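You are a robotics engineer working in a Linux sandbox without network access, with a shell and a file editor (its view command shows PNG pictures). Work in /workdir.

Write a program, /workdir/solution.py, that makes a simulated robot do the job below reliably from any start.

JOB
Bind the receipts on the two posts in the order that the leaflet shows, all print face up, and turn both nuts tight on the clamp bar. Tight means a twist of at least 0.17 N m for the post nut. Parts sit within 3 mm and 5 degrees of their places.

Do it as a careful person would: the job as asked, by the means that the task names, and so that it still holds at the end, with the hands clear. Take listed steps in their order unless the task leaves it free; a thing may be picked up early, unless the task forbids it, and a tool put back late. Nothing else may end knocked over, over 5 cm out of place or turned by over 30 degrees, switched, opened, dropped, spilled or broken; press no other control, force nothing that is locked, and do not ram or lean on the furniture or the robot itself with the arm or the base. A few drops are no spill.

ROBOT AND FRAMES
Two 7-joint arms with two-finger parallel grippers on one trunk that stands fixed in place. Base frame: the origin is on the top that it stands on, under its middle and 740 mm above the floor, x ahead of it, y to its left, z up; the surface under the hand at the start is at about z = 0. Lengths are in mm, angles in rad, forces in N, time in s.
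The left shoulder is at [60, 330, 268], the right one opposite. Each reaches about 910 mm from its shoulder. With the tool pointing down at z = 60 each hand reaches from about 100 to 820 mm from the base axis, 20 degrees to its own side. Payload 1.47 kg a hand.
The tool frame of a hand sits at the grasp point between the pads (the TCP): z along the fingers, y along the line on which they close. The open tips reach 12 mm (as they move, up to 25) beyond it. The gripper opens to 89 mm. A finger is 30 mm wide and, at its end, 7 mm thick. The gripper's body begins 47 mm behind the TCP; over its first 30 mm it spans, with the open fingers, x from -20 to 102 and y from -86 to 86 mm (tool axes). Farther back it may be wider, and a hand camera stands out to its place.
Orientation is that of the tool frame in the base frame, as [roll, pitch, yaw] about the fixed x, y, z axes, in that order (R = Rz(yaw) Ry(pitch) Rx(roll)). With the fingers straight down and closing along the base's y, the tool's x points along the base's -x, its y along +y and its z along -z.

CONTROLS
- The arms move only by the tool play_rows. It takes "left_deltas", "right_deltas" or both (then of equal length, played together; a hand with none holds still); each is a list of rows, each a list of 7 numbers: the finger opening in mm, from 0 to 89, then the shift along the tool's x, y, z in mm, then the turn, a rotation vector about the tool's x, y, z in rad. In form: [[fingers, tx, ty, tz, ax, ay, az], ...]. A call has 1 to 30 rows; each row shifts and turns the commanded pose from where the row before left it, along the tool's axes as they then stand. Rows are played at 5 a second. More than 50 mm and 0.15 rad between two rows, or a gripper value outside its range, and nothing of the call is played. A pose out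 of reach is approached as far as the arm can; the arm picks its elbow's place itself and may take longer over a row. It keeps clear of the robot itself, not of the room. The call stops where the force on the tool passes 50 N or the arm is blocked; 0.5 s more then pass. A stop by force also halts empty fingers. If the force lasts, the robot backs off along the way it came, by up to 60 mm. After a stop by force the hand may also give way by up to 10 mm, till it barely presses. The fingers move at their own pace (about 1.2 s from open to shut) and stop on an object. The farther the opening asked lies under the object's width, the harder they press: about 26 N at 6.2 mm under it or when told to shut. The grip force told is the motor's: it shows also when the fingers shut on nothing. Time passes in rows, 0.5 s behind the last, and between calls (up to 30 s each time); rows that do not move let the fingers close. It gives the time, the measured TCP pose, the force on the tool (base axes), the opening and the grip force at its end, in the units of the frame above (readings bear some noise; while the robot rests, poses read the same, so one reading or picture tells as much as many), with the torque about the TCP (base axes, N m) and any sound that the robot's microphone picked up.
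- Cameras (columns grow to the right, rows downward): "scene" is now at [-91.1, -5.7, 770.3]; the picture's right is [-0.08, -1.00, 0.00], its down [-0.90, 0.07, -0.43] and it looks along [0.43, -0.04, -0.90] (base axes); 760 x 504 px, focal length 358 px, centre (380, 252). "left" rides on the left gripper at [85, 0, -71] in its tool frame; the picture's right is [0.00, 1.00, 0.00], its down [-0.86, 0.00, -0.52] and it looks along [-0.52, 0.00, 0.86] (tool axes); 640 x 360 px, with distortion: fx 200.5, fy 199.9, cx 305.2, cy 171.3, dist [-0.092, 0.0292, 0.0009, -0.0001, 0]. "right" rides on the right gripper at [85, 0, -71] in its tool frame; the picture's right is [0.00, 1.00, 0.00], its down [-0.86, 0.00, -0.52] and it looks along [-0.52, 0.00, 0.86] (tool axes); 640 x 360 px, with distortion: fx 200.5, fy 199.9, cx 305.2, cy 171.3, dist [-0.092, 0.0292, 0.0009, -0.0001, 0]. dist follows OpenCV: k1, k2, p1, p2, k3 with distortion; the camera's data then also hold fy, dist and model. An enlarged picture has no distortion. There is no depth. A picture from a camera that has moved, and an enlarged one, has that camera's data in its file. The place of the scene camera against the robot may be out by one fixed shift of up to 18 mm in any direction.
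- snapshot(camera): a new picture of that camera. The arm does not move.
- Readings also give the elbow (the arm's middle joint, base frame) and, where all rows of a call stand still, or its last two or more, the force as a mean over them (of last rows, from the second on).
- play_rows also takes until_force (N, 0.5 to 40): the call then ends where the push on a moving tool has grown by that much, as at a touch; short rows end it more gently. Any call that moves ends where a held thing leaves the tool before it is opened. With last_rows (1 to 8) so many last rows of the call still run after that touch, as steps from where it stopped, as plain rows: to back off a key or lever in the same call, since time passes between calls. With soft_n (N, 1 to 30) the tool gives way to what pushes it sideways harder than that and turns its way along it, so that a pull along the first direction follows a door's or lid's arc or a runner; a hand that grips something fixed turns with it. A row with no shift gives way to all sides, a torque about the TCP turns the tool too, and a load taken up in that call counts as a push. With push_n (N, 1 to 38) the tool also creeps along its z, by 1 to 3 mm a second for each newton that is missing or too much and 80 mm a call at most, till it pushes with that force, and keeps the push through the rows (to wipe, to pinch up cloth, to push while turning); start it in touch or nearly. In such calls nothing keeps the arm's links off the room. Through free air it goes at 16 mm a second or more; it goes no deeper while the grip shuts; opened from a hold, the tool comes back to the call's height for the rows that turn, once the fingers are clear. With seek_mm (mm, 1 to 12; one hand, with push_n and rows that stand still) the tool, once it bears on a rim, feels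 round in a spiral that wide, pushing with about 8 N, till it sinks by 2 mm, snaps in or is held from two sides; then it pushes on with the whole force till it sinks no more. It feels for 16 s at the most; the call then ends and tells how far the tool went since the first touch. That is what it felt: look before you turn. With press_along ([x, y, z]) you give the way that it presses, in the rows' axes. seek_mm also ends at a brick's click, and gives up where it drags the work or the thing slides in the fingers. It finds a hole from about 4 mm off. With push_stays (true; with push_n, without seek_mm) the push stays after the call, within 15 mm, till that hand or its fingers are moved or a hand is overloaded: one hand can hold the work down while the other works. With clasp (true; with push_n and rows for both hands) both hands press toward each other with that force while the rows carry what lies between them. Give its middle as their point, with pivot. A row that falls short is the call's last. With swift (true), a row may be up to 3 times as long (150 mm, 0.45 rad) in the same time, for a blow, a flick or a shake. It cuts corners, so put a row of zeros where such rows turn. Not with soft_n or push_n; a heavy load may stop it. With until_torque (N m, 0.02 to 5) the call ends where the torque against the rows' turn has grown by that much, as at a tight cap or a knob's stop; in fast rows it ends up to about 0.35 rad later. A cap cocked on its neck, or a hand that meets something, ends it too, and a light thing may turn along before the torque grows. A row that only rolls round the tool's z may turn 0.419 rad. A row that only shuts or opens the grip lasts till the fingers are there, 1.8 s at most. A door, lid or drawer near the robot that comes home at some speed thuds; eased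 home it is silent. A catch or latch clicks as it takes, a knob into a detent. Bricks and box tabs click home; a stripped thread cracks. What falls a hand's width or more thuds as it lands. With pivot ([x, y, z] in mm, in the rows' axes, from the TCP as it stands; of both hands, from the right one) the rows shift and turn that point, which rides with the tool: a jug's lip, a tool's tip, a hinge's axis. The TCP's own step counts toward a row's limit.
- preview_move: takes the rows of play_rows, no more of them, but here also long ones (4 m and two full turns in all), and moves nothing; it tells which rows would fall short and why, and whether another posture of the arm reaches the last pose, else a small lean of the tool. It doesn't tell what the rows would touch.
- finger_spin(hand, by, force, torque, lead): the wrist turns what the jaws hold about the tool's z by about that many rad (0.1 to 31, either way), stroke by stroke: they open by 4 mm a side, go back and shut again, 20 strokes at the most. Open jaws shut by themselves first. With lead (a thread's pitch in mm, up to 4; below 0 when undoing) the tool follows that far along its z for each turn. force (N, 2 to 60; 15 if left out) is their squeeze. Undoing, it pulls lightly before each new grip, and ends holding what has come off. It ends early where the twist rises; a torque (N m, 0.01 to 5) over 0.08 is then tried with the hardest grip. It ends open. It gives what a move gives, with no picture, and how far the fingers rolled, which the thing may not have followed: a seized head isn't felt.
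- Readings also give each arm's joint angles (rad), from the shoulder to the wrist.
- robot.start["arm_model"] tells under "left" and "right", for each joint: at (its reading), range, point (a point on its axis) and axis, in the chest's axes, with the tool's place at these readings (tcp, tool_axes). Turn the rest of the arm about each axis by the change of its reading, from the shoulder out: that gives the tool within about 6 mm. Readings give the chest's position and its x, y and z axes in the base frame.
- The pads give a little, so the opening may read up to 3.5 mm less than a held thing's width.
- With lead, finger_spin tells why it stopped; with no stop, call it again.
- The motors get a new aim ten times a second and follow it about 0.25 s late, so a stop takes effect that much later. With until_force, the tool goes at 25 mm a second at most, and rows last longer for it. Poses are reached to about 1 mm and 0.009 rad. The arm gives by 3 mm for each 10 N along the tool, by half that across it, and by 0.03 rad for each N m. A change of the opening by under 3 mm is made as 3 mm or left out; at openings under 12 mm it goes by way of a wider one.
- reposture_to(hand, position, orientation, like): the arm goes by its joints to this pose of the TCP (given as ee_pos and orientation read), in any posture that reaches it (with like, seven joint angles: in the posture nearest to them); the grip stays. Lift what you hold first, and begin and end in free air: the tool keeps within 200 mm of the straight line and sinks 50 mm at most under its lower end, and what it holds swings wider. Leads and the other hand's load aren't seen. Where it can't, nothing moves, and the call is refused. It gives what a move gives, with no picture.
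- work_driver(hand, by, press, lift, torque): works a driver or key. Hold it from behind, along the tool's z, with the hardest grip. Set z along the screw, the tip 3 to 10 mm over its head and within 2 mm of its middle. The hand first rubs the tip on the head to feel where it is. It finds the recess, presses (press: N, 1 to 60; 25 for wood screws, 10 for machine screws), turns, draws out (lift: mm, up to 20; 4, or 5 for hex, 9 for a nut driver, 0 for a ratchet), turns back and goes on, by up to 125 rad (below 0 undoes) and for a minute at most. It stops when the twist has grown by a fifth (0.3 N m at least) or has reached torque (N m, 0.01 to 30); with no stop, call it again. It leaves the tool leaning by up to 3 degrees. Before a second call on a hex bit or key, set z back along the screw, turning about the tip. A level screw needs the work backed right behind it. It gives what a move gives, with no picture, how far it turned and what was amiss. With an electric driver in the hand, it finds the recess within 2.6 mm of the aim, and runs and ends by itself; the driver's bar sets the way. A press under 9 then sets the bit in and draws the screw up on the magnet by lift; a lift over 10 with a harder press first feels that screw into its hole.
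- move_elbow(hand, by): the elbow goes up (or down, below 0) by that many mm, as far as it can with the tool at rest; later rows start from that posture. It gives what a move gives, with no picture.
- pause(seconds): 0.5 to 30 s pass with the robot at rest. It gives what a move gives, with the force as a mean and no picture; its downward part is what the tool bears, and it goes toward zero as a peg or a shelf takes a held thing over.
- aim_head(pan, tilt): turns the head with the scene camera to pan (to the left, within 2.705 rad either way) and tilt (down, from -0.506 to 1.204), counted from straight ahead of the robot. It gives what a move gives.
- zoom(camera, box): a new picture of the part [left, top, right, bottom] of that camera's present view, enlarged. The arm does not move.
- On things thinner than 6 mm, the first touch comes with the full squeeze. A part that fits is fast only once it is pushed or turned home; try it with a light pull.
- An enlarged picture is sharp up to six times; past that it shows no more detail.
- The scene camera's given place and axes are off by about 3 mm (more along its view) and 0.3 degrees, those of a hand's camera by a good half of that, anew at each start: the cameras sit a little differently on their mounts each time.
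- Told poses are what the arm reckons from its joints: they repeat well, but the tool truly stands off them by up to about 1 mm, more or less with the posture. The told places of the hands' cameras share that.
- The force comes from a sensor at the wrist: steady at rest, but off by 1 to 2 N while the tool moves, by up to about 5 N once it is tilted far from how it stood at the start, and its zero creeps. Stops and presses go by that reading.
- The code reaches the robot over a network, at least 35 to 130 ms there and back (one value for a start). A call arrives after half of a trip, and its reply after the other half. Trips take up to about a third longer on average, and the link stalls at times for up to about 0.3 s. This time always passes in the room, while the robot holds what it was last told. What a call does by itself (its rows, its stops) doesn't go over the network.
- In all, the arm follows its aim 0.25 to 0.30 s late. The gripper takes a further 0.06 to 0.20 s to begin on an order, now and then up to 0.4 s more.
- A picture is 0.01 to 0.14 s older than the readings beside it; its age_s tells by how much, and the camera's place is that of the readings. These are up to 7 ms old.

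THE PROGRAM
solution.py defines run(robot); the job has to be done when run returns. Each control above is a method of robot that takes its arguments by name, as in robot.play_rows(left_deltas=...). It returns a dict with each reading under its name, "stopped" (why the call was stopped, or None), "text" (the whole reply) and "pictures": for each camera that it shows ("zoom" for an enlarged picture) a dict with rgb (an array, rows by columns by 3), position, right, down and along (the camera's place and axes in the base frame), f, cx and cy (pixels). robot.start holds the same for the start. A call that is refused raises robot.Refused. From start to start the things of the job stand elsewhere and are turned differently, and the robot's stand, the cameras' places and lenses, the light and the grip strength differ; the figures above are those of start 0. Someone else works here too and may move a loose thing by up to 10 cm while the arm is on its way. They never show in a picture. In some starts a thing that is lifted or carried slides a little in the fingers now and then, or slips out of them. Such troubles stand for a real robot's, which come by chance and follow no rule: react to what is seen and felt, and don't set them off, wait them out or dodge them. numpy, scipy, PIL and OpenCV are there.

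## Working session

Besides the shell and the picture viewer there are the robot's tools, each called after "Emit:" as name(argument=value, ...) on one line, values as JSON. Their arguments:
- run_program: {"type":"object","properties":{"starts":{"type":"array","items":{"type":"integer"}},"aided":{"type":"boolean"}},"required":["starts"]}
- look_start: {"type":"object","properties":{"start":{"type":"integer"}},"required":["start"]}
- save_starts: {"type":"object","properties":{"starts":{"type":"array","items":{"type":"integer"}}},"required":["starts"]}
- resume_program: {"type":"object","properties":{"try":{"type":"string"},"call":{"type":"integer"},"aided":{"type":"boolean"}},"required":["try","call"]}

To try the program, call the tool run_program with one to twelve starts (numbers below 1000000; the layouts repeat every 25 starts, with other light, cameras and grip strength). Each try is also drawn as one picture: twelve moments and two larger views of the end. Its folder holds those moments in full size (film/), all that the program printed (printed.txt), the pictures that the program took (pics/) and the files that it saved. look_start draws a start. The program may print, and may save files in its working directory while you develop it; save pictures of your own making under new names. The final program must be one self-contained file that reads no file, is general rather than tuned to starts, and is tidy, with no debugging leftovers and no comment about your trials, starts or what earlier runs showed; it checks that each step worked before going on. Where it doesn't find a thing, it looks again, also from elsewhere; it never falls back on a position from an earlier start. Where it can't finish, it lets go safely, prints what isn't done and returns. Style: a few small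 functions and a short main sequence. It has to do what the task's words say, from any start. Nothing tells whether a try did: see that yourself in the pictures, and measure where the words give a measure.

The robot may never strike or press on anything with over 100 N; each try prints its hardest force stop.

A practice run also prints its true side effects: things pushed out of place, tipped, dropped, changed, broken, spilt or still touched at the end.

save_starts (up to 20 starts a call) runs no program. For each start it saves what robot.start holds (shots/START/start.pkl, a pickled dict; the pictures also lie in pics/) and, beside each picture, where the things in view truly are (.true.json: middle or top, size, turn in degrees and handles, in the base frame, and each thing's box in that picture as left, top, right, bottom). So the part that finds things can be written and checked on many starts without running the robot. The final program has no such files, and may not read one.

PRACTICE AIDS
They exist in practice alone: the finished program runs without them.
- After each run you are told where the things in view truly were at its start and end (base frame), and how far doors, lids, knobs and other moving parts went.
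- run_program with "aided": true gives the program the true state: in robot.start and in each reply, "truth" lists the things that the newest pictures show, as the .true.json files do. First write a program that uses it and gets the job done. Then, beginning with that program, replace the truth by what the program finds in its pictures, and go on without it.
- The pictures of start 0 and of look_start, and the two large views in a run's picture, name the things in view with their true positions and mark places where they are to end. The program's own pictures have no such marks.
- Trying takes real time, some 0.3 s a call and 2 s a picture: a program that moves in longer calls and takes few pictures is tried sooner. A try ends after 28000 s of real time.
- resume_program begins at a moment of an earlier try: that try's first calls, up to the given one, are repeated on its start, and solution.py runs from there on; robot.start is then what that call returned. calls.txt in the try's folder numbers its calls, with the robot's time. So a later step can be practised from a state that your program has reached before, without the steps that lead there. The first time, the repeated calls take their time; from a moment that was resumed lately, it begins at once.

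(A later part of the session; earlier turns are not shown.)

```bash
cd /workdir; wc -l src/*.py; cat src/a_head.py; cat src/b_see.py
```

```text
  123 src/a_head.py
  353 src/b_see.py
  257 src/c_move.py
  828 src/d_job.py
   78 src/z_debug.py
 1639 total
"""Binds the receipts: wads, dividers, cover and clamp bar go onto the posts, then both nuts are turned tight.

Lengths are in mm, angles in rad. A pose is a 4x4 matrix in the base frame. A part's frame lies in the middle
of its top face, x along its length, y toward its holes, z out of its print.
"""
import contextlib
import itertools
from dataclasses import dataclass, field, replace

import cv2
import numpy as np
from scipy.spatial.transform import Rotation


@dataclass(frozen=True)
class Part:
    name: str
    size: tuple           # length, width, thickness
    colour: tuple         # log red/green, log blue/green and log brightness, each against the wood of the top
    holes: tuple = ()     # x, y, radius
    tab: float = None     # y of a divider's tab
    shade: float = 0.35   # how far the log brightness may stray
    rounding: float = 0   # radius of its edges
    lie: str = "flat"     # or "face down" or "on edge"; the frame is then that of the side which is on top
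    label: tuple = field(default=(), compare=False)   # left, bottom, right, top
    load: tuple = field(default=(), compare=False)    # blocks that stand on it and hide its edges

    @property
    def nut(self):
        return self.name == "nut"

    @property
    def sheet(self):
        return self.size[1] in (55, 57)

    @property
    def thin(self):
        return self.size[2] < 4

    @property
    def wall(self):
        """How much of its side shows. That of the bar mirrors what lies round it."""
        return {"clamp bar": 0, "nut": 11}.get(self.name, self.size[2])


def punched(y):
    return (-40, y, 3.25), (40, y, 3.25)


def wad(name, colour):
    return Part(name + " wad", WAD_SIZE, colour, punched(15.5))


def divider(name, colour, tab):
    return Part(name + " divider", (130, 55, 1.5), colour, punched(15.5), tab=tab, shade=0.5)


WAD_SIZE = (130, 55, 12)
NAVY = (-0.37, 0.57, -0.62)
BACK = Part("binder back", (156, 70, 9), NAVY, label=(-66.1, 5.8, 54.1, 25.2), rounding=2.3)
COVER = Part("cover", (134, 57, 3), NAVY, punched(15.5), label=(-38, -21, 38, -1))
BAR = Part("clamp bar", (120, 18, 9), (-0.22, 0.34, 0.35), punched(0), shade=0.7)
BAR_ON_EDGE = replace(BAR, lie="on edge", size=(120, 9, 18), holes=())
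NUT = Part("nut", (25, 25, 16), (-0.23, 0.35, -0.8), ((0, 0, 2.85),), shade=0.5)
NUT_ON_EDGE = replace(NUT, lie="on edge", size=(25, 25, 25))
NUT_FACE_DOWN = replace(NUT, lie="face down")
NUT_RINGS = (12.75, 0), (12.75, -11), (7, -16)    # radius and height of the knurled disc's rims and of the boss's
FINGERTIP = Part("fingertip", (0, 0, 0), NUT.colour)     # a point to be pressed on
FINGERS = Part("fingers", (30, 104, 0), NUT.colour, shade=1)
LEAFLET_ORDER = (
    wad("white", (-0.2, 0.28, 0.5)), divider("red", (0.79, 0.26, -0.31), -20.6),
    wad("yellow", (-0.15, -0.22, 0.36)), divider("green", (-0.93, -0.2, -0.37), -6.9),
    wad("pink", (0.11, 0.38, 0.3)), divider("orange", (0.37, -0.3, 0), 6.9),
    wad("blue", (-0.44, 0.5, 0.3)), divider("purple", (0.2, 0.99, -0.12), 20.6),
    COVER, BAR)
POSTS = np.array([[-46, 15.5, 78], [34, 15.5, 78]])   # their tips, in the frame of the back


def lies(part):
    """The ways in which the part may come to lie, first as it should."""
    if part.sheet:
        return part, replace(part, lie="face down", tab=None, label=())
    return {NUT: (NUT, NUT_ON_EDGE, NUT_FACE_DOWN), BAR: (BAR, BAR_ON_EDGE)}.get(part, (part,))


# ---------------------------------------------------------------- poses

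def pose(position=(0, 0, 0), turn=(0, 0, 0)):
    matrix = np.eye(4)
    matrix[:3, :3] = Rotation.from_rotvec(turn).as_matrix()
    matrix[:3, 3] = position
    return matrix


def level(x, y, z, yaw=0.0):
    return pose((x, y, z), (0, 0, yaw))


def apply(matrix, points):
    return np.asarray(points, float) @ matrix[:3, :3].T + matrix[:3, 3]


def turn_of(matrix):
    return Rotation.from_matrix(matrix[:3, :3]).as_rotvec()


def yaw_of(matrix):
    return np.arctan2(matrix[1, 0], matrix[0, 0])


def levelled(place, z):
    return level(*place[:2, 3], z, yaw_of(place))


def tilt_of(matrix):
    return np.arccos(min(1.0, abs(matrix[2, 2])))


def wrap(angle):
    return (angle + np.pi) % (2 * np.pi) - np.pi


inv = np.linalg.inv


# ---------------------------------------------------------------- seeing

GOOD = 0.5      # share of a part's edges that has to be found
TILTS = (0.5, 0, 0), (-0.5, 0, 0), (1.1, 0, 0), (-1.1, 0, 0), (0, 0.4, 0), (0, -0.4, 0)
FALLEN = [*itertools.product((5, 20, 40, 60, 80), [(0, 0, 0)]),     # heights and tilts at which a part may land
          *itertools.product((18, 35, 60), TILTS)]
TRIED = []  #D


def project(picture, points):
    rays = points - picture["position"]
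    depth = np.maximum(rays @ picture["along"], 1.0)
    return np.stack([picture["f"] * (rays @ picture["right"]) / depth + picture["cx"] - 0.5,
                     picture["f"] * (rays @ picture["down"]) / depth + picture["cy"] - 0.5], -1)


def sample(image, pixels):
    """Colours at these pixels; NaN outside the picture."""
    return cv2.remap(image, pixels.astype(np.float32), None, cv2.INTER_LINEAR, borderValue=(np.nan,) * 3)


def colours_at(picture, points):
    return sample(picture["smooth"], project(picture, points))


def tint(rgb):
    red, green, blue = np.moveaxis(np.log(rgb + 4.0), -1, 0)
    return np.stack([red - green, blue - green, (red + green + blue) / 3], -1)


def wood_tint(picture):
    """The tint of the wooden top, which stands for the camera's colour cast and exposure."""
    tints = tint(picture["rgb"][::3, ::3]).reshape(-1, 3)
    wooden = (np.abs(tints[:, :2] - (0.18, -0.31)) < 0.17).all(1)
    return np.median(tints[wooden], 0) if wooden.sum() > 200 else np.array([0.18, -0.31, 4.45])


def likeness(picture, rgb, part):
    """How well each colour suits the part, from 0 to 1. Vivid colours and black shift most with the light."""
    off = tint(rgb) - picture["wood"] - part.colour
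    slack = 0.075 + 0.16 * np.hypot(part.colour[0] + 0.19, part.colour[1] - 0.31) + 0.04 * part.nut
    far = (off[..., 0] ** 2 + off[..., 1] ** 2) / slack ** 2 + ((off[..., 2] + 0.1) / (1.4 * part.shade)) ** 2
    return np.nan_to_num(1 / (1 + (far / 2) ** 2))


def box_corners(left, bottom, right, top):
    return np.array([[left, bottom], [right, bottom], [right, top], [left, top]], float)


def circle(x, y, radius, count):
    angles = np.arange(count) * 2 * np.pi / count
    return np.c_[x + radius * np.cos(angles), y + radius * np.sin(angles)]


def outline(part, margin=0):
    x, y = np.array(part.size[:2]) / 2 + margin
    if part.nut:
        return circle(0, 0, NUT_RINGS[0][0] + margin, 32)
    corners = box_corners(-x, -y, x, y)
    if part.tab is None:
        return corners
    return np.insert(corners, 2, box_corners(x, part.tab - 6.9, x + 14, part.tab + 6.9), axis=0)


def space_round(part, place, margin):
    """Points that span the part and a margin round it."""
    rim = outline(part, margin)
    return apply(place, np.c_[rim, np.zeros(len(rim))])


def line(start, end, spacing):
    """Rows of point and tangent along a straight edge."""
    start, way = np.array(start, float), np.subtract(end, start)
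    length = np.linalg.norm(way)
    count = max(1, int(length / spacing)) if length > 0.5 else 0
    return np.array([[*(start + way * (i + 0.5) / count), *way / length] for i in range(count)]).reshape(-1, 6)


def contour(corners, eye, top=0, foot=0):
    """The edges of a counterclockwise polygon at the height top, but at foot where the eye sees its wall."""
    edges = []
    for start, end in zip(corners, np.roll(corners, -1, 0)):
        z = foot if (eye[:2] - start) @ (end[1] - start[1], start[0] - end[0]) > 0 else top
        edges.append(line((*start, z), (*end, z), 3.5))
    return np.vstack(edges)


def grazed(edges, eye, radius):
    """Moves edges from the core of a rounded shape out to where the eye's rays graze it."""
    outward = np.cross(edges[:, 3:], eye - edges[:, :3])
    return np.c_[edges[:, :3] + radius * outward / np.linalg.norm(outward, axis=1, keepdims=True), edges[:, 3:]]


def finger_edges():
    """The outline of the wide open fingers as their camera sees it, in the tool frame."""
    spans = np.array([[(15, 52.1, -4), (15, 52.1, 9)], [(13.3, 50, 12.2), (13.3, 47.4, 12.2)],
                      [(8, 44.4, 10.2), (-12, 44.4, 10.2)], [(-14.3, 44.4, 8), (-14.3, 44.4, -20)]])
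    return np.vstack([line(*ends, 0.8) for ends in (*spans, *spans[:, ::-1] * (1, -1, 1))])


def nut_edges(part, eye):
    """The outline of a nut that has fallen over, and its hole if that shows. On edge, its boss points along -x."""
    lie = pose((5.5, 0, -12.5), (0, np.pi / 2, 0)) if part == NUT_ON_EDGE else pose((0, 0, -16), (np.pi, 0, 0))
    *rings, top, bottom = (apply(lie, np.c_[circle(0, 0, radius, 32), np.full(32, z)])
                           for radius, z in (*NUT_RINGS, (2.85, 0), (2.85, -16)))
    points, sight = np.vstack(rings), eye / np.linalg.norm(eye)
    across = np.cross((0, 1, 0.01), sight)
    flat = (points - eye) @ np.c_[across, np.cross(sight, across)] / ((eye - points) @ sight)[:, None]
    hull = cv2.convexHull(1000 * flat.astype(np.float32), returnPoints=False)[:, 0]
    groups = [(0, line(points[a], points[b], 2)) for a, b in zip(hull, np.roll(hull, -1)) if (a < 64) == (b < 64)]
    for hole, facing in ((top, lie[:3, 2]), (bottom, -lie[:3, 2])):
        if facing @ sight > 0.25:
            groups += [(1, line(start, end, 1)) for start, end in zip(hole[::2], np.roll(hole[::2], 1, 0))]
    return groups


def flanks(tip, eye, length, spacing):
    """The sides of the thread below a post's tip."""
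    ends = tip - (0, 0, length), tip - (0, 0, 2.5)
    return np.vstack([grazed(line(*ends[::way], spacing), eye, 2.5) for way in (1, -1)])


def visible_edges(part, eye):
    """The edges that the eye sees: rows of point, tangent and group (0 outline, 1 holes or posts, 2 label)."""
    if part == FINGERS:
        return np.pad(finger_edges(), ((0, 0), (0, 1)))
    if part in (NUT_ON_EDGE, NUT_FACE_DOWN):
        return np.vstack([np.c_[edges, np.full(len(edges), group)] for group, edges in nut_edges(part, eye)])
    radius = part.rounding
    groups = [(0, grazed(contour(outline(part, -radius), eye, -radius, radius - part.wall), eye, radius))]
    groups += [(1, contour(circle(*hole, 16)[::-1], eye, 0, -part.size[2] * part.thin)) for hole in part.holes]
    if part.label:
        groups.append((2, contour(box_corners(*part.label), eye)))
    if part == BAR_ON_EDGE and abs(eye[1]) > 0.3 * np.linalg.norm(eye):
        flank = pose((0, np.copysign(4.5, eye[1]), -9), (np.pi / 2, 0, 0))
        rims = [apply(flank, np.c_[circle(*hole, 16), np.zeros(16)]) for hole in BAR.holes]
        groups += [(1, line(*ends, 2)) for rim in rims for ends in zip(rim, np.roll(rim, 1, 0))]
    if part == BACK:
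        groups += [(1, flanks(tip, eye, 15, 1)) for tip in POSTS]
    return np.vstack([np.c_[edges, np.full(len(edges), group)] for group, edges in groups])


def as_block(part, place):
    """A block is a pose with the low and the high corner of a box."""
    rim = outline(part, 1)
    return place, (*rim.min(0), -part.size[2] - 0.5), (*rim.max(0), 0.3)


def moved(by, blocks):
    return tuple((by @ place, low, high) for place, low, high in blocks)


def hidden(points, eye, blocks):
    """Which points lie behind any of the blocks."""
    mask = np.zeros(len(points), bool)
    for place, low, high in blocks:
        start = apply(inv(place), eye)
        rays = apply(inv(place), points) - start + 1e-9
        crossings = np.sort([(np.array(low) - start) / rays, (np.array(high) - start) / rays], 0)
        enter, leave = crossings[0].max(1), crossings[1].min(1)
        mask |= (enter < leave) & (enter < 1) & (leave > 0)
    return mask


def edges_in_view(picture, part, place, blocks):
    edges = visible_edges(part, apply(inv(place), picture["position"]))
    points = apply(place, edges[:, :3])
    pixels = project(picture, points)
    framed = ((pixels > 8) & (pixels + 8 < picture["rgb"].shape[1::-1])).all(1)
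    return edges[framed & ~hidden(points, picture["position"], [*blocks, *moved(place, part.load)])]


def edge_offsets(picture, part, place, edges, reach):
    """For each edge point: how far off (px) the picture's edge lies, within about reach mm, and how clear it is."""
    rims = np.c_[edges[:, :2], np.where((edges[:, 2] == -part.wall) & (part.wall > 10), 0, edges[:, 2])]
    points = edges[:, :3], edges[:, :3] + edges[:, 3:6], rims
    pixels, along, rims = (project(picture, apply(place, each)) for each in points)
    along = (along - pixels) / (np.linalg.norm(along - pixels, axis=1, keepdims=True) + 1e-9)
    outward = along[:, ::-1] * (-1, 1)
    span = max(1.5, reach * picture["f"] / np.linalg.norm(place[:3, 3] - picture["position"]))
    steps = np.arange(-int(1.5 * span) - 5, int(1.5 * span) + 5.1, 0.5)
    across = pixels[:, None] + steps[:, None] * outward[:, None]
    colours = np.mean([sample(picture["smooth"], across + shift * along[:, None]) for shift in (-1, 0, 1)], 0)
    change = np.nan_to_num(np.linalg.norm(colours[:, 8:-4] - colours[:, 4:-8], axis=2))
    steps, to_rim = steps[6:-6], ((rims - pixels) * outward).sum(1, keepdims=True)
    steps = np.where(abs(steps - to_rim) < abs(steps), steps - to_rim, steps)     # a wall shows by its rim or its foot
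    own = likeness(picture, colours, part)
    border = np.where(edges[:, 6:] == 0, 0.15 + own[:, 1:-11] * (1.2 - own[:, 11:-1]), 1)
    peaks = (change >= np.roll(change, 1, 1)) & (change >= np.roll(change, -1, 1))
    merit = (peaks * np.sqrt(change) * border * np.exp(-0.5 * (steps / span) ** 2))[:, 1:-1]
    best, rows = merit.argmax(1) + 1, np.arange(len(edges))
    before, at, after = (change[rows, best + i] for i in (-1, 0, 1))
    offsets = steps[rows, best] + 0.25 * (before - after) / np.minimum(before - 2 * at + after, -1e-6)
    return outward, offsets, np.clip((at - 4) / 8, 0, 1) * (merit.max(1) > 0), span


def fit(picture, part, guess, slack, blocks=(), within=7):
    """Refines a pose until the part's edges lie on the picture's, which are sought within so many mm of them.

    slack tells how far its height and tilt may be off. Returns the pose and, for each group of edges in view,
    the share that was found; the outline comes first. Of two holes or posts, the clearer one counts.
    """
    place = guess
    prior = np.diag(1 / np.array([30, 30, slack[0], slack[1], slack[1], 0.5]))
    for reach in np.minimum(within, (7, 5, 3.5, 2.5, 2.5, 1.5, 1.5, 1, 0.7, 0.7)):
        edges = edges_in_view(picture, part, place, blocks)
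        if len(edges) < 25:
            return place, [0.0]
        outward, offsets, clarity, span = edge_offsets(picture, part, place, edges, reach)
        pixels = project(picture, apply(place, edges[:, :3]))
        slopes = np.stack([((project(picture, apply(place @ pose(d[:3], d[3:]), edges[:, :3])) - pixels)
                            * outward).sum(1) for d in np.eye(6) * 1e-3], 1) * 1e3
        drift = inv(guess) @ place
        drift, step = np.r_[drift[:3, 3], turn_of(drift)], np.zeros(6)
        for scale in (span, span / 2, span / 3, span / 4):
            weights = clarity / (1 + ((offsets - slopes @ step) / scale) ** 2) ** 2 / scale ** 2 / 4
            step = np.linalg.solve(slopes.T * weights @ slopes + prior ** 2,
                                   slopes.T @ (weights * offsets) - prior ** 2 @ drift)
        place = place @ pose(step[:3], step[3:])
    found = clarity * (np.abs(offsets - slopes @ step) < 0.7 * span)
    groups, ends = edges[:, 6], np.where((edges[:, 6] == 1) & (not part.nut), edges[:, 0] > 0, 0)
    shares = [[found[(groups == group) & (ends == end)] for end in (0, 1)] for group in np.unique(groups)]
    return place, [max(each.sum() / max(len(each), 8) for each in share) for share in shares]


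def best_fit(picture, part, guess, slack, blocks=()):
    """Fits a part that is known to be about here, from several sides. Returns the pose and the mean of the shares."""
    fits = [fit(picture, part, guess @ level(*shift, 0), slack, blocks) for shift in circle(0, 0, 2.5, 6)]
    return max([(place, np.mean(shares)) for place, shares in fits], key=lambda found: found[1])


def find_mark(picture, part, place, mark):
    """Where, in the part's frame, an enlarged picture shows this hole or post tip, and how clearly.

    The flat end of a post is even in colour. The holes of a thin sheet are bevelled, and their lower rims show.
    """
    eye = apply(inv(place), picture["position"])
    if part == BACK:
        rim = contour(circle(*mark[:2], 1.5, 16), eye, mark[2], mark[2])
    else:
        rim = contour(circle(*mark[:2], 3.25, 32)[::-1], eye, *part.thin * np.array([-0.35, 0.35 - part.size[2]]))
    edges = np.vstack([rim, flanks(mark, eye, 7.5, 0.6)]) if part == BACK else rim
    shifts = np.stack(np.meshgrid(*[np.arange(-5, 5, 0.07)] * 2, 0), -1).reshape(-1, 1, 3)
    pixels = project(picture, apply(place, edges[:, :3] + shifts))
    along = np.subtract(*(project(picture, apply(place, edges[:, :3] + way * edges[:, 3:])) for way in (0.1, -0.1)))
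    lengths = np.linalg.norm(along, axis=1, keepdims=True)
    outward = along[:, ::-1] * (-1, 1) / lengths * lengths.max()
    own, other = (sample(picture["smooth"], pixels + way * outward) for way in (-1, 1))
    end = own[:, :len(rim)]
    step, stray = (np.linalg.norm(change, axis=2) for change in (own - other, end - end.mean(1, keepdims=True)))
    scores = np.nan_to_num((step / (step + 12)).mean(1) - 0.7 * (part == BACK) * (stray / (stray + 12)).mean(1))
    return mark + shifts[scores.argmax(), 0], scores.max()


def patches(picture, part, plane, extent, count):
    """Poses in the plane, within extent (x, y) of its origin, of the patches most like the part in colour and shape."""
    cell = 2.0
    length, width, thickness = part.size
    xs, ys = (np.arange(-half - length / 2, half + length / 2, cell) for half in extent)
    grid = np.stack([*np.meshgrid(xs, ys), np.full((len(ys), len(xs)), -thickness / 2)], -1)
    like = likeness(picture, colours_at(picture, apply(plane, grid)), part).astype(np.float32)
    u, v = np.meshgrid(*[np.arange(-int(length / 3) - 4, int(length / 3) + 5) * cell] * 2)
    angles = [0] if part.nut else np.radians(np.arange(-88, 90, 4))
    scores = []
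    for angle in angles:
        x, y = u * np.cos(angle) + v * np.sin(angle), v * np.cos(angle) - u * np.sin(angle)
        out = np.hypot(x, y) - length / 2 if part.nut else np.maximum(abs(x) - length / 2, abs(y) - width / 2)
        rim, ring = (out < 0) & (out > -14), (out > 2) & (out < 10)
        scores.append(cv2.filter2D(like, -1, rim / rim.sum() - 0.8 * ring / ring.sum(), borderType=cv2.BORDER_CONSTANT))
    score, turn = np.max(scores, 0), np.argmax(scores, 0)
    for _ in range(count):
        at = np.unravel_index(score.argmax(), score.shape)
        if score[at] < 0.25:
            return
        yield plane @ level(*grid[at][:2], 0, angles[turn[at]])
        score[np.linalg.norm(grid - grid[at], axis=2) < max(width / 2, 25)] = 0


def coloured(picture, part, place, blocks):
    """Whether the rim of the part's top has its colour, as far as it is in view."""
    corners = outline(replace(part, tab=None), -3)
    points = apply(place, contour(corners, np.zeros(3))[:, :3])
    points = points[~hidden(points, picture["position"], blocks)]
    return len(points) > 0 and likeness(picture, colours_at(picture, points[None]), part).mean() > 0.25


def along_ray(eye, place, z):
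    """The pose at this height that the eye sees in the same direction."""
    ray = eye - place[:3, 3]
    return pose(ray * (z - place[2, 3]) / ray[2]) @ place


def printed(picture, place, blocks):
    """Whether a sheet shows print: marks away from its edges and holes that are darker or lighter than the rest."""
    points = apply(place, np.stack(np.meshgrid(np.arange(-55, 55, 0.5), np.arange(-23, 9, 0.5), 0), -1)[:, :, 0])
    light = np.nan_to_num(tint(colours_at(picture, points))[..., 2]).astype(np.float32)
    seen = (light > 0) & ~hidden(points.reshape(-1, 3), picture["position"], blocks).reshape(light.shape)
    kinds = cv2.MORPH_TOPHAT, cv2.MORPH_BLACKHAT
    marks = np.maximum(*(cv2.morphologyEx(light, kind, np.ones((9, 9))) for kind in kinds))
    return (seen & (marks > 0.25)).sum() > 0.03 * seen.sum()


def looks_right(picture, part, place, blocks):
    blocks = [*blocks, *moved(place, part.load)]
    if part.sheet and printed(picture, place, blocks) != (part.lie == "flat"):
        return False
    return coloured(picture, part, place, blocks)


def lies_at(picture, part, place, blocks):
    """Whether the part is seen just at this pose."""
    found, shares = fit(picture, part, place, (1, 0.003), blocks, within=1.5)
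    note("lies at", part.name, np.array(shares), inv(place) @ found, keep("seat", picture, part=part, place=place, blocks=blocks))  #D
    close = np.linalg.norm((found - place)[:3, 3]) < 3
    return min(shares) > 0.7 and close and looks_right(picture, part, found, blocks)


def detect(picture, part, plane, extent, blocks, fallen=False):
    """How well the part is seen at or near the plane's origin, and its pose. A freer fit has to be clearly better."""
    slacks = ((0.3, 0.003), (10, 0.003)) if part.nut else ((10, 0.003), (10, 0.15))
    turns = 12 if part == NUT_ON_EDGE else 2 if part.sheet or part == BACK else 1
    shifts = [(0, 0)] + list(circle(0, 0, 4.5, 4)) * (part == NUT)
    guesses = [patch @ level(*shift, 0, 2 * np.pi * i / turns) for patch in patches(picture, part, plane, extent, 2)
               for i in range(turns) for shift in shifts] + [plane]
    if fallen:
        part, slacks = replace(part, label=()), slacks[1:]
        guesses = [along_ray(picture["position"], guess, z) @ pose(turn=tilt) for guess in guesses for z, tilt in FALLEN
                   if not (tilt[0] and not part.sheet or tilt[1] and part.nut)]
    plain = part in (BAR_ON_EDGE, NUT_ON_EDGE, NUT_FACE_DOWN) or fallen and part == BAR     # and so easily mistaken
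    best = GOOD + 0.2 * plain, None
    for guess, (rank, slack) in itertools.product(guesses, enumerate(slacks)):
        place, shares = fit(picture, part, guess, slack, blocks)
        TRIED.append((min(shares), place))  #D
        quality = min(shares) - 0.08 * rank - 0.1 * fallen
        another = part.nut and abs(place[2, 3] - guess[2, 3]) > 30
        if quality > best[0] and not another and looks_right(picture, part, place, blocks):
            best = quality, place
    return (GOOD, None) if best[1] is None else best


def develop(picture, wood):
    return dict(picture, wood=wood, smooth=cv2.GaussianBlur(picture["rgb"].astype(np.float32), (0, 0), 0.7))


def box_round(lens, points):
    """The box, in a camera's whole picture, that takes in these points."""
    flat = (project(lens, points) - (lens["cx"], lens["cy"])) / lens["f"]
    square, (k1, k2, *_) = np.minimum((flat ** 2).sum(1, keepdims=True), 3), lens.get("dist", (0, 0))
    pixels = flat * (1 + k1 * square + k2 * square ** 2) * lens["f"] + (lens["cx"], lens["cy"])
    size = np.array(lens["rgb"].shape[1::-1])
    return np.r_[np.clip(pixels.min(0) - 8, 0, size - 60), np.clip(pixels.max(0) + 8, 60, size)].astype(int).tolist()
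```

```bash
cd /workdir; cat src/c_move.py
```

```text
# ---------------------------------------------------------------- moving

DOWN = pose(turn=(np.pi, 0, 0))     # turns a level frame into a tool frame with the fingers down
PARKED = [-0.3, -0.96, -0.39, 2.5, -0.32, 1.56, -0.53]
ERR = []  #D
TRAVEL = 150                        # height of the TCP at which a held part clears the posts and the cartons


class Setback(Exception):
    """A step did not work out; it may when it is begun anew."""


class NotFound(Setback):
    pass


class OutOfReach(Setback):
    pass


class NoGrip(Setback):
    pass


def fingertip(opening):
    """How far the fingertips reach beyond the TCP."""
    return np.interp(opening, [0, 25, 40, 55, 62, 70, 89], [24.8, 25.2, 24, 22, 20.7, 18.7, 12.2])


def raised(place, by):
    return level(0, 0, by) @ place


def at_height(place, z):
    return raised(place, z - place[2, 3])


def drawn_back(tool, by):
    return tool @ pose((0, 0, -by))


def tip_height(tool, opening):
    """The height of the fingertips' lowest corner."""
    corners = box_corners(-15, -opening / 2, 15, opening / 2)
    return apply(tool, np.c_[corners, np.full(4, fingertip(opening))])[:, 2].min()


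def off_the_top(tool, opening, spare):
    """The pose, raised if need be so that the fingertips stay this far over the top."""
    return raised(tool, max(0, spare - tip_height(tool, opening)))


def hover(tool):
    """The pose at the travelling height from which the tool comes in to this one."""
    return at_height(drawn_back(tool, min(150, (TRAVEL - tool[2, 3]) / max(0.1, -tool[2, 2]))), TRAVEL)


def near_wall(tool):
    """Whether the wrist comes near the wall behind the top, or the leaflet that leans against it."""
    x, _, z = apply(tool, [(0, 0, -150), (0, 0, -270)]).T
    return (x > 430 + 0.7 * np.minimum(z, 240)).any()


def rows_along(start, goals, opening, step, turn_step):
    rows = []
    for goal in goals:
        shift, turn = goal[:3, 3] - start[:3, 3], turn_of(inv(start) @ goal)
        count = int(max(np.linalg.norm(shift) / step, np.linalg.norm(turn) / turn_step)) + 1
        for i in range(count):
            axes = (start @ pose(turn=turn * i / count))[:3, :3]
            rows.append([float(value) for value in (opening, *shift @ axes / count, *turn / count)])
        start = goal
    return rows


class Arm:
    """One arm with its camera. tool is its measured pose, aim the commanded one, from which the rows go on."""

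    def __init__(self, robot, name):
        self.robot, self.name, self.side = robot, name, 1 if name == "left" else -1
        self.base = np.array([60, 330 * self.side])
        self.opening, self.parked, self.stretched = 89, False, False
        self.hold = None    # the tool's pose in the frame of what it holds
        self.read(robot.start)
        self.aim = self.tool
        self.lens, self.lens_tool = robot.start["pictures"][name], self.tool
        self.eye, self.wood = apply(inv(self.tool), self.lens["position"]), wood_tint(self.lens)

    def read(self, reply):
        turn = Rotation.from_euler("xyz", reply[self.name + "_orientation"]).as_rotvec()
        self.tool = pose(reply[self.name + "_ee_pos"], turn)
        self.width, self.torque = reply[self.name + "_grip_width"], reply[self.name + "_wrist_torque"][2]
        self.wrist = -self.side * reply[self.name + "_joint angles"][6]     # grows as the tool rolls clockwise

    def play(self, rows, **limits):
        """Tells whether the rows were played to their end."""
        reply = self.robot.play_rows(**{self.name + "_deltas": rows}, **limits)
        self.read(reply)
        self.stretched = "out of reach" in reply["text"]
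        done = not reply["stopped"] and not self.stretched
        tell(self, reply, done)  #D
        if not done or "push_n" in limits:
            self.aim = self.tool
        return done

    def rest(self, count=1):
        return [[self.opening] + [0] * 6] * count

    def pressing(self, force):
        """The limits with which it presses straight down."""
        return dict(push_n=force, press_along=(-self.aim[2, :3]).tolist())

    def move(self, *goals, step=45, **limits):
        """Moves straight from goal to goal. Tells whether it got to the last."""
        rows = rows_along(self.aim, goals, self.opening, step, 0.14) + self.rest()
        self.aim, self.parked = goals[-1], False
        return all(self.play(rows[first:first + 30], **limits) for first in range(0, len(rows), 30))

    def touches(self, goal):
        """Moves toward the goal, the last stretch slowly, and tells whether it touched something before."""
        way = goal[:3, 3] - self.aim[:3, 3]
        near = pose(-8 * way / np.linalg.norm(way)) @ goal
        return not (self.move(near, until_force=4) and self.move(goal, step=1.6, until_force=4))

    def settle(self, goal):
        """Makes a short move, and corrects the fingertips' height for the play in the joints."""
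        if not self.move(goal):     # fingers that come free of a touch may stop the move
            self.move(goal)
        for _ in range(5):
            low = tip_height(goal, self.width) - tip_height(self.tool, self.width)
            if abs(low) < 0.4:
                return
            self.move(raised(self.aim, 0.6 * low))

    def sink(self, goal):
        """Goes straight down until it touches, at first in short legs that each make up for the play in the joints."""
        top, trim = self.aim[2, 3], np.zeros(2)
        for z in [*np.arange(top - 4, max(top - 38, goal[2, 3] + 2), -4), goal[2, 3]]:
            trim += 0.6 * (self.aim[:2, 3] - trim - self.tool[:2, 3])
            touched = not self.move(level(*trim, 0) @ at_height(goal, z), step=5, until_force=4)
            ERR.append(np.linalg.norm(self.tool[:2, 3] - goal[:2, 3]))  #D
            if touched:
                break
        note("sink", np.array(ERR)); del ERR[:]  #D

    def roll(self, by, **limits):
        count = int(abs(by) / 0.4) + 1
        self.aim = self.aim @ pose(turn=(0, 0, by))
        return self.play([[self.opening, 0, 0, 0, 0, 0, by / count]] * count + self.rest(2), **limits)

    def grip(self, opening):
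        self.opening = float(min(opening, 89))
        self.play(self.rest())

    def holds(self, part):
        return abs(self.width - part.size[1]) < 2.5

    def carried(self):
        """The pose of what it holds."""
        return self.tool @ inv(self.hold)

    def lift(self):
        if self.aim[2, 3] < TRAVEL - 1:
            self.move(at_height(self.aim, TRAVEL), step=25)

    def park(self):
        """Swings the arm out of the way of the other one and of the head's view."""
        if not self.parked:
            goal = level(200, 520 * self.side, 300) @ DOWN
            self.lift()
            self.move(*self.route(self.aim, goal))
            with contextlib.suppress(self.robot.Refused):
                self.read(self.robot.reposture_to(hand=self.name, position=goal[:3, 3].tolist(),
                                                  orientation=[np.pi, 0, 0], like=PARKED))
                self.aim = goal
            self.parked = True

    def bearing(self, place):
        x, y = place[:2, 3] - self.base
        return np.arctan2(y, x)

    def twist(self, place):
        """How far the wrist is wound at this tool pose."""
        return wrap(yaw_of(place) - self.bearing(place))

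    def route(self, start, goal):
        """Waypoints that keep off the arm's own base and turn the wrist the way it is free to."""
        yaws = [self.bearing(end) + self.twist(end) for end in (start, goal)]
        leans = [turn_of(level(0, 0, 0, -yaw) @ end @ DOWN) for yaw, end in zip(yaws, (start, goal))]
        nearest = min(300, *(np.linalg.norm(end[:2, 3] - self.base) + 40 for end in (start, goal)))
        points = []
        for share in (0.25, 0.5, 0.75):
            position, yaw, lean = (a + (b - a) * share for a, b in ((start[:3, 3], goal[:3, 3]), yaws, leans))
            out = position[:2] - self.base
            out *= max(1, nearest / np.linalg.norm(out))
            points.append(level(*(self.base + out), position[2], yaw) @ pose(turn=lean) @ DOWN)
        return points + [goal]

    def reaches(self, path):
        return reach_together({self: path})

    def travel(self, goal):
        if not self.move(*self.route(self.aim, goal)):
            raise Setback("the %s hand was stopped on its way" % self.name)
        off = inv(goal) @ self.tool
        if np.linalg.norm(off[:3, 3]) > 1.5 or np.linalg.norm(turn_of(off)) > 0.012:
            note("resync", off)  #D
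            self.aim = self.tool

    def look(self, points):
        """An enlarged picture of the space round these points."""
        box = box_round(self.lens, apply(self.lens_tool @ inv(self.tool), points))
        picture = self.robot.zoom(camera=self.name, box=box)["pictures"]["zoom"]
        return develop(dict(picture, position=apply(self.tool, self.eye)), self.wood)

    def blocks(self):
        """The gripper, as boxes that hide things from its camera."""
        half, tip = self.width / 2, fingertip(self.width)
        boxes = [((-45, -65, -200), (45, 65, -46))]
        for side in (-1, 1):
            for x, outer, low in ((16, half + 12, tip + 1), (19, half + 44, tip - 36)):
                boxes.append(((-x, min(side * half, side * outer), -50), (x, max(side * half, side * outer), low)))
        return [(self.tool, low, high) for low, high in boxes]


def reach_together(paths):
    """Whether these hands, one after the other, can each follow its path."""
    paths = {arm: arm.route(arm.aim, path[0]) + path[1:] for arm, path in paths.items()}
    if any(near_wall(tool) for path in paths.values() for tool in path):
        return False
    plans, deltas = {arm: rows_along(arm.aim, path, arm.opening, 1000, 4) for arm, path in paths.items()}, {}
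    for arm in plans:
        deltas[arm.name + "_deltas"] = [row for mover, rows in plans.items()
                                        for row in (rows if mover is arm else arm.rest(len(rows)))]
    try:
        text = arm.robot.preview_move(**deltas)["text"]
    except arm.robot.Refused as refusal:
        text = str(refusal)
    return "every row is in reach" in text


class Head:
    """The scene camera, aimed at the middle of the top."""

    def __init__(self, robot):
        self.robot = robot
        robot.aim_head(pan=-0.15, tilt=1.15)
        self.lens = robot.snapshot(camera="scene")["pictures"]["scene"]
        self.wood = wood_tint(self.lens)

    def look(self, points):
        return develop(self.robot.zoom(camera="scene", box=box_round(self.lens, points))["pictures"]["zoom"], self.wood)

    def blocks(self):
        return []
```

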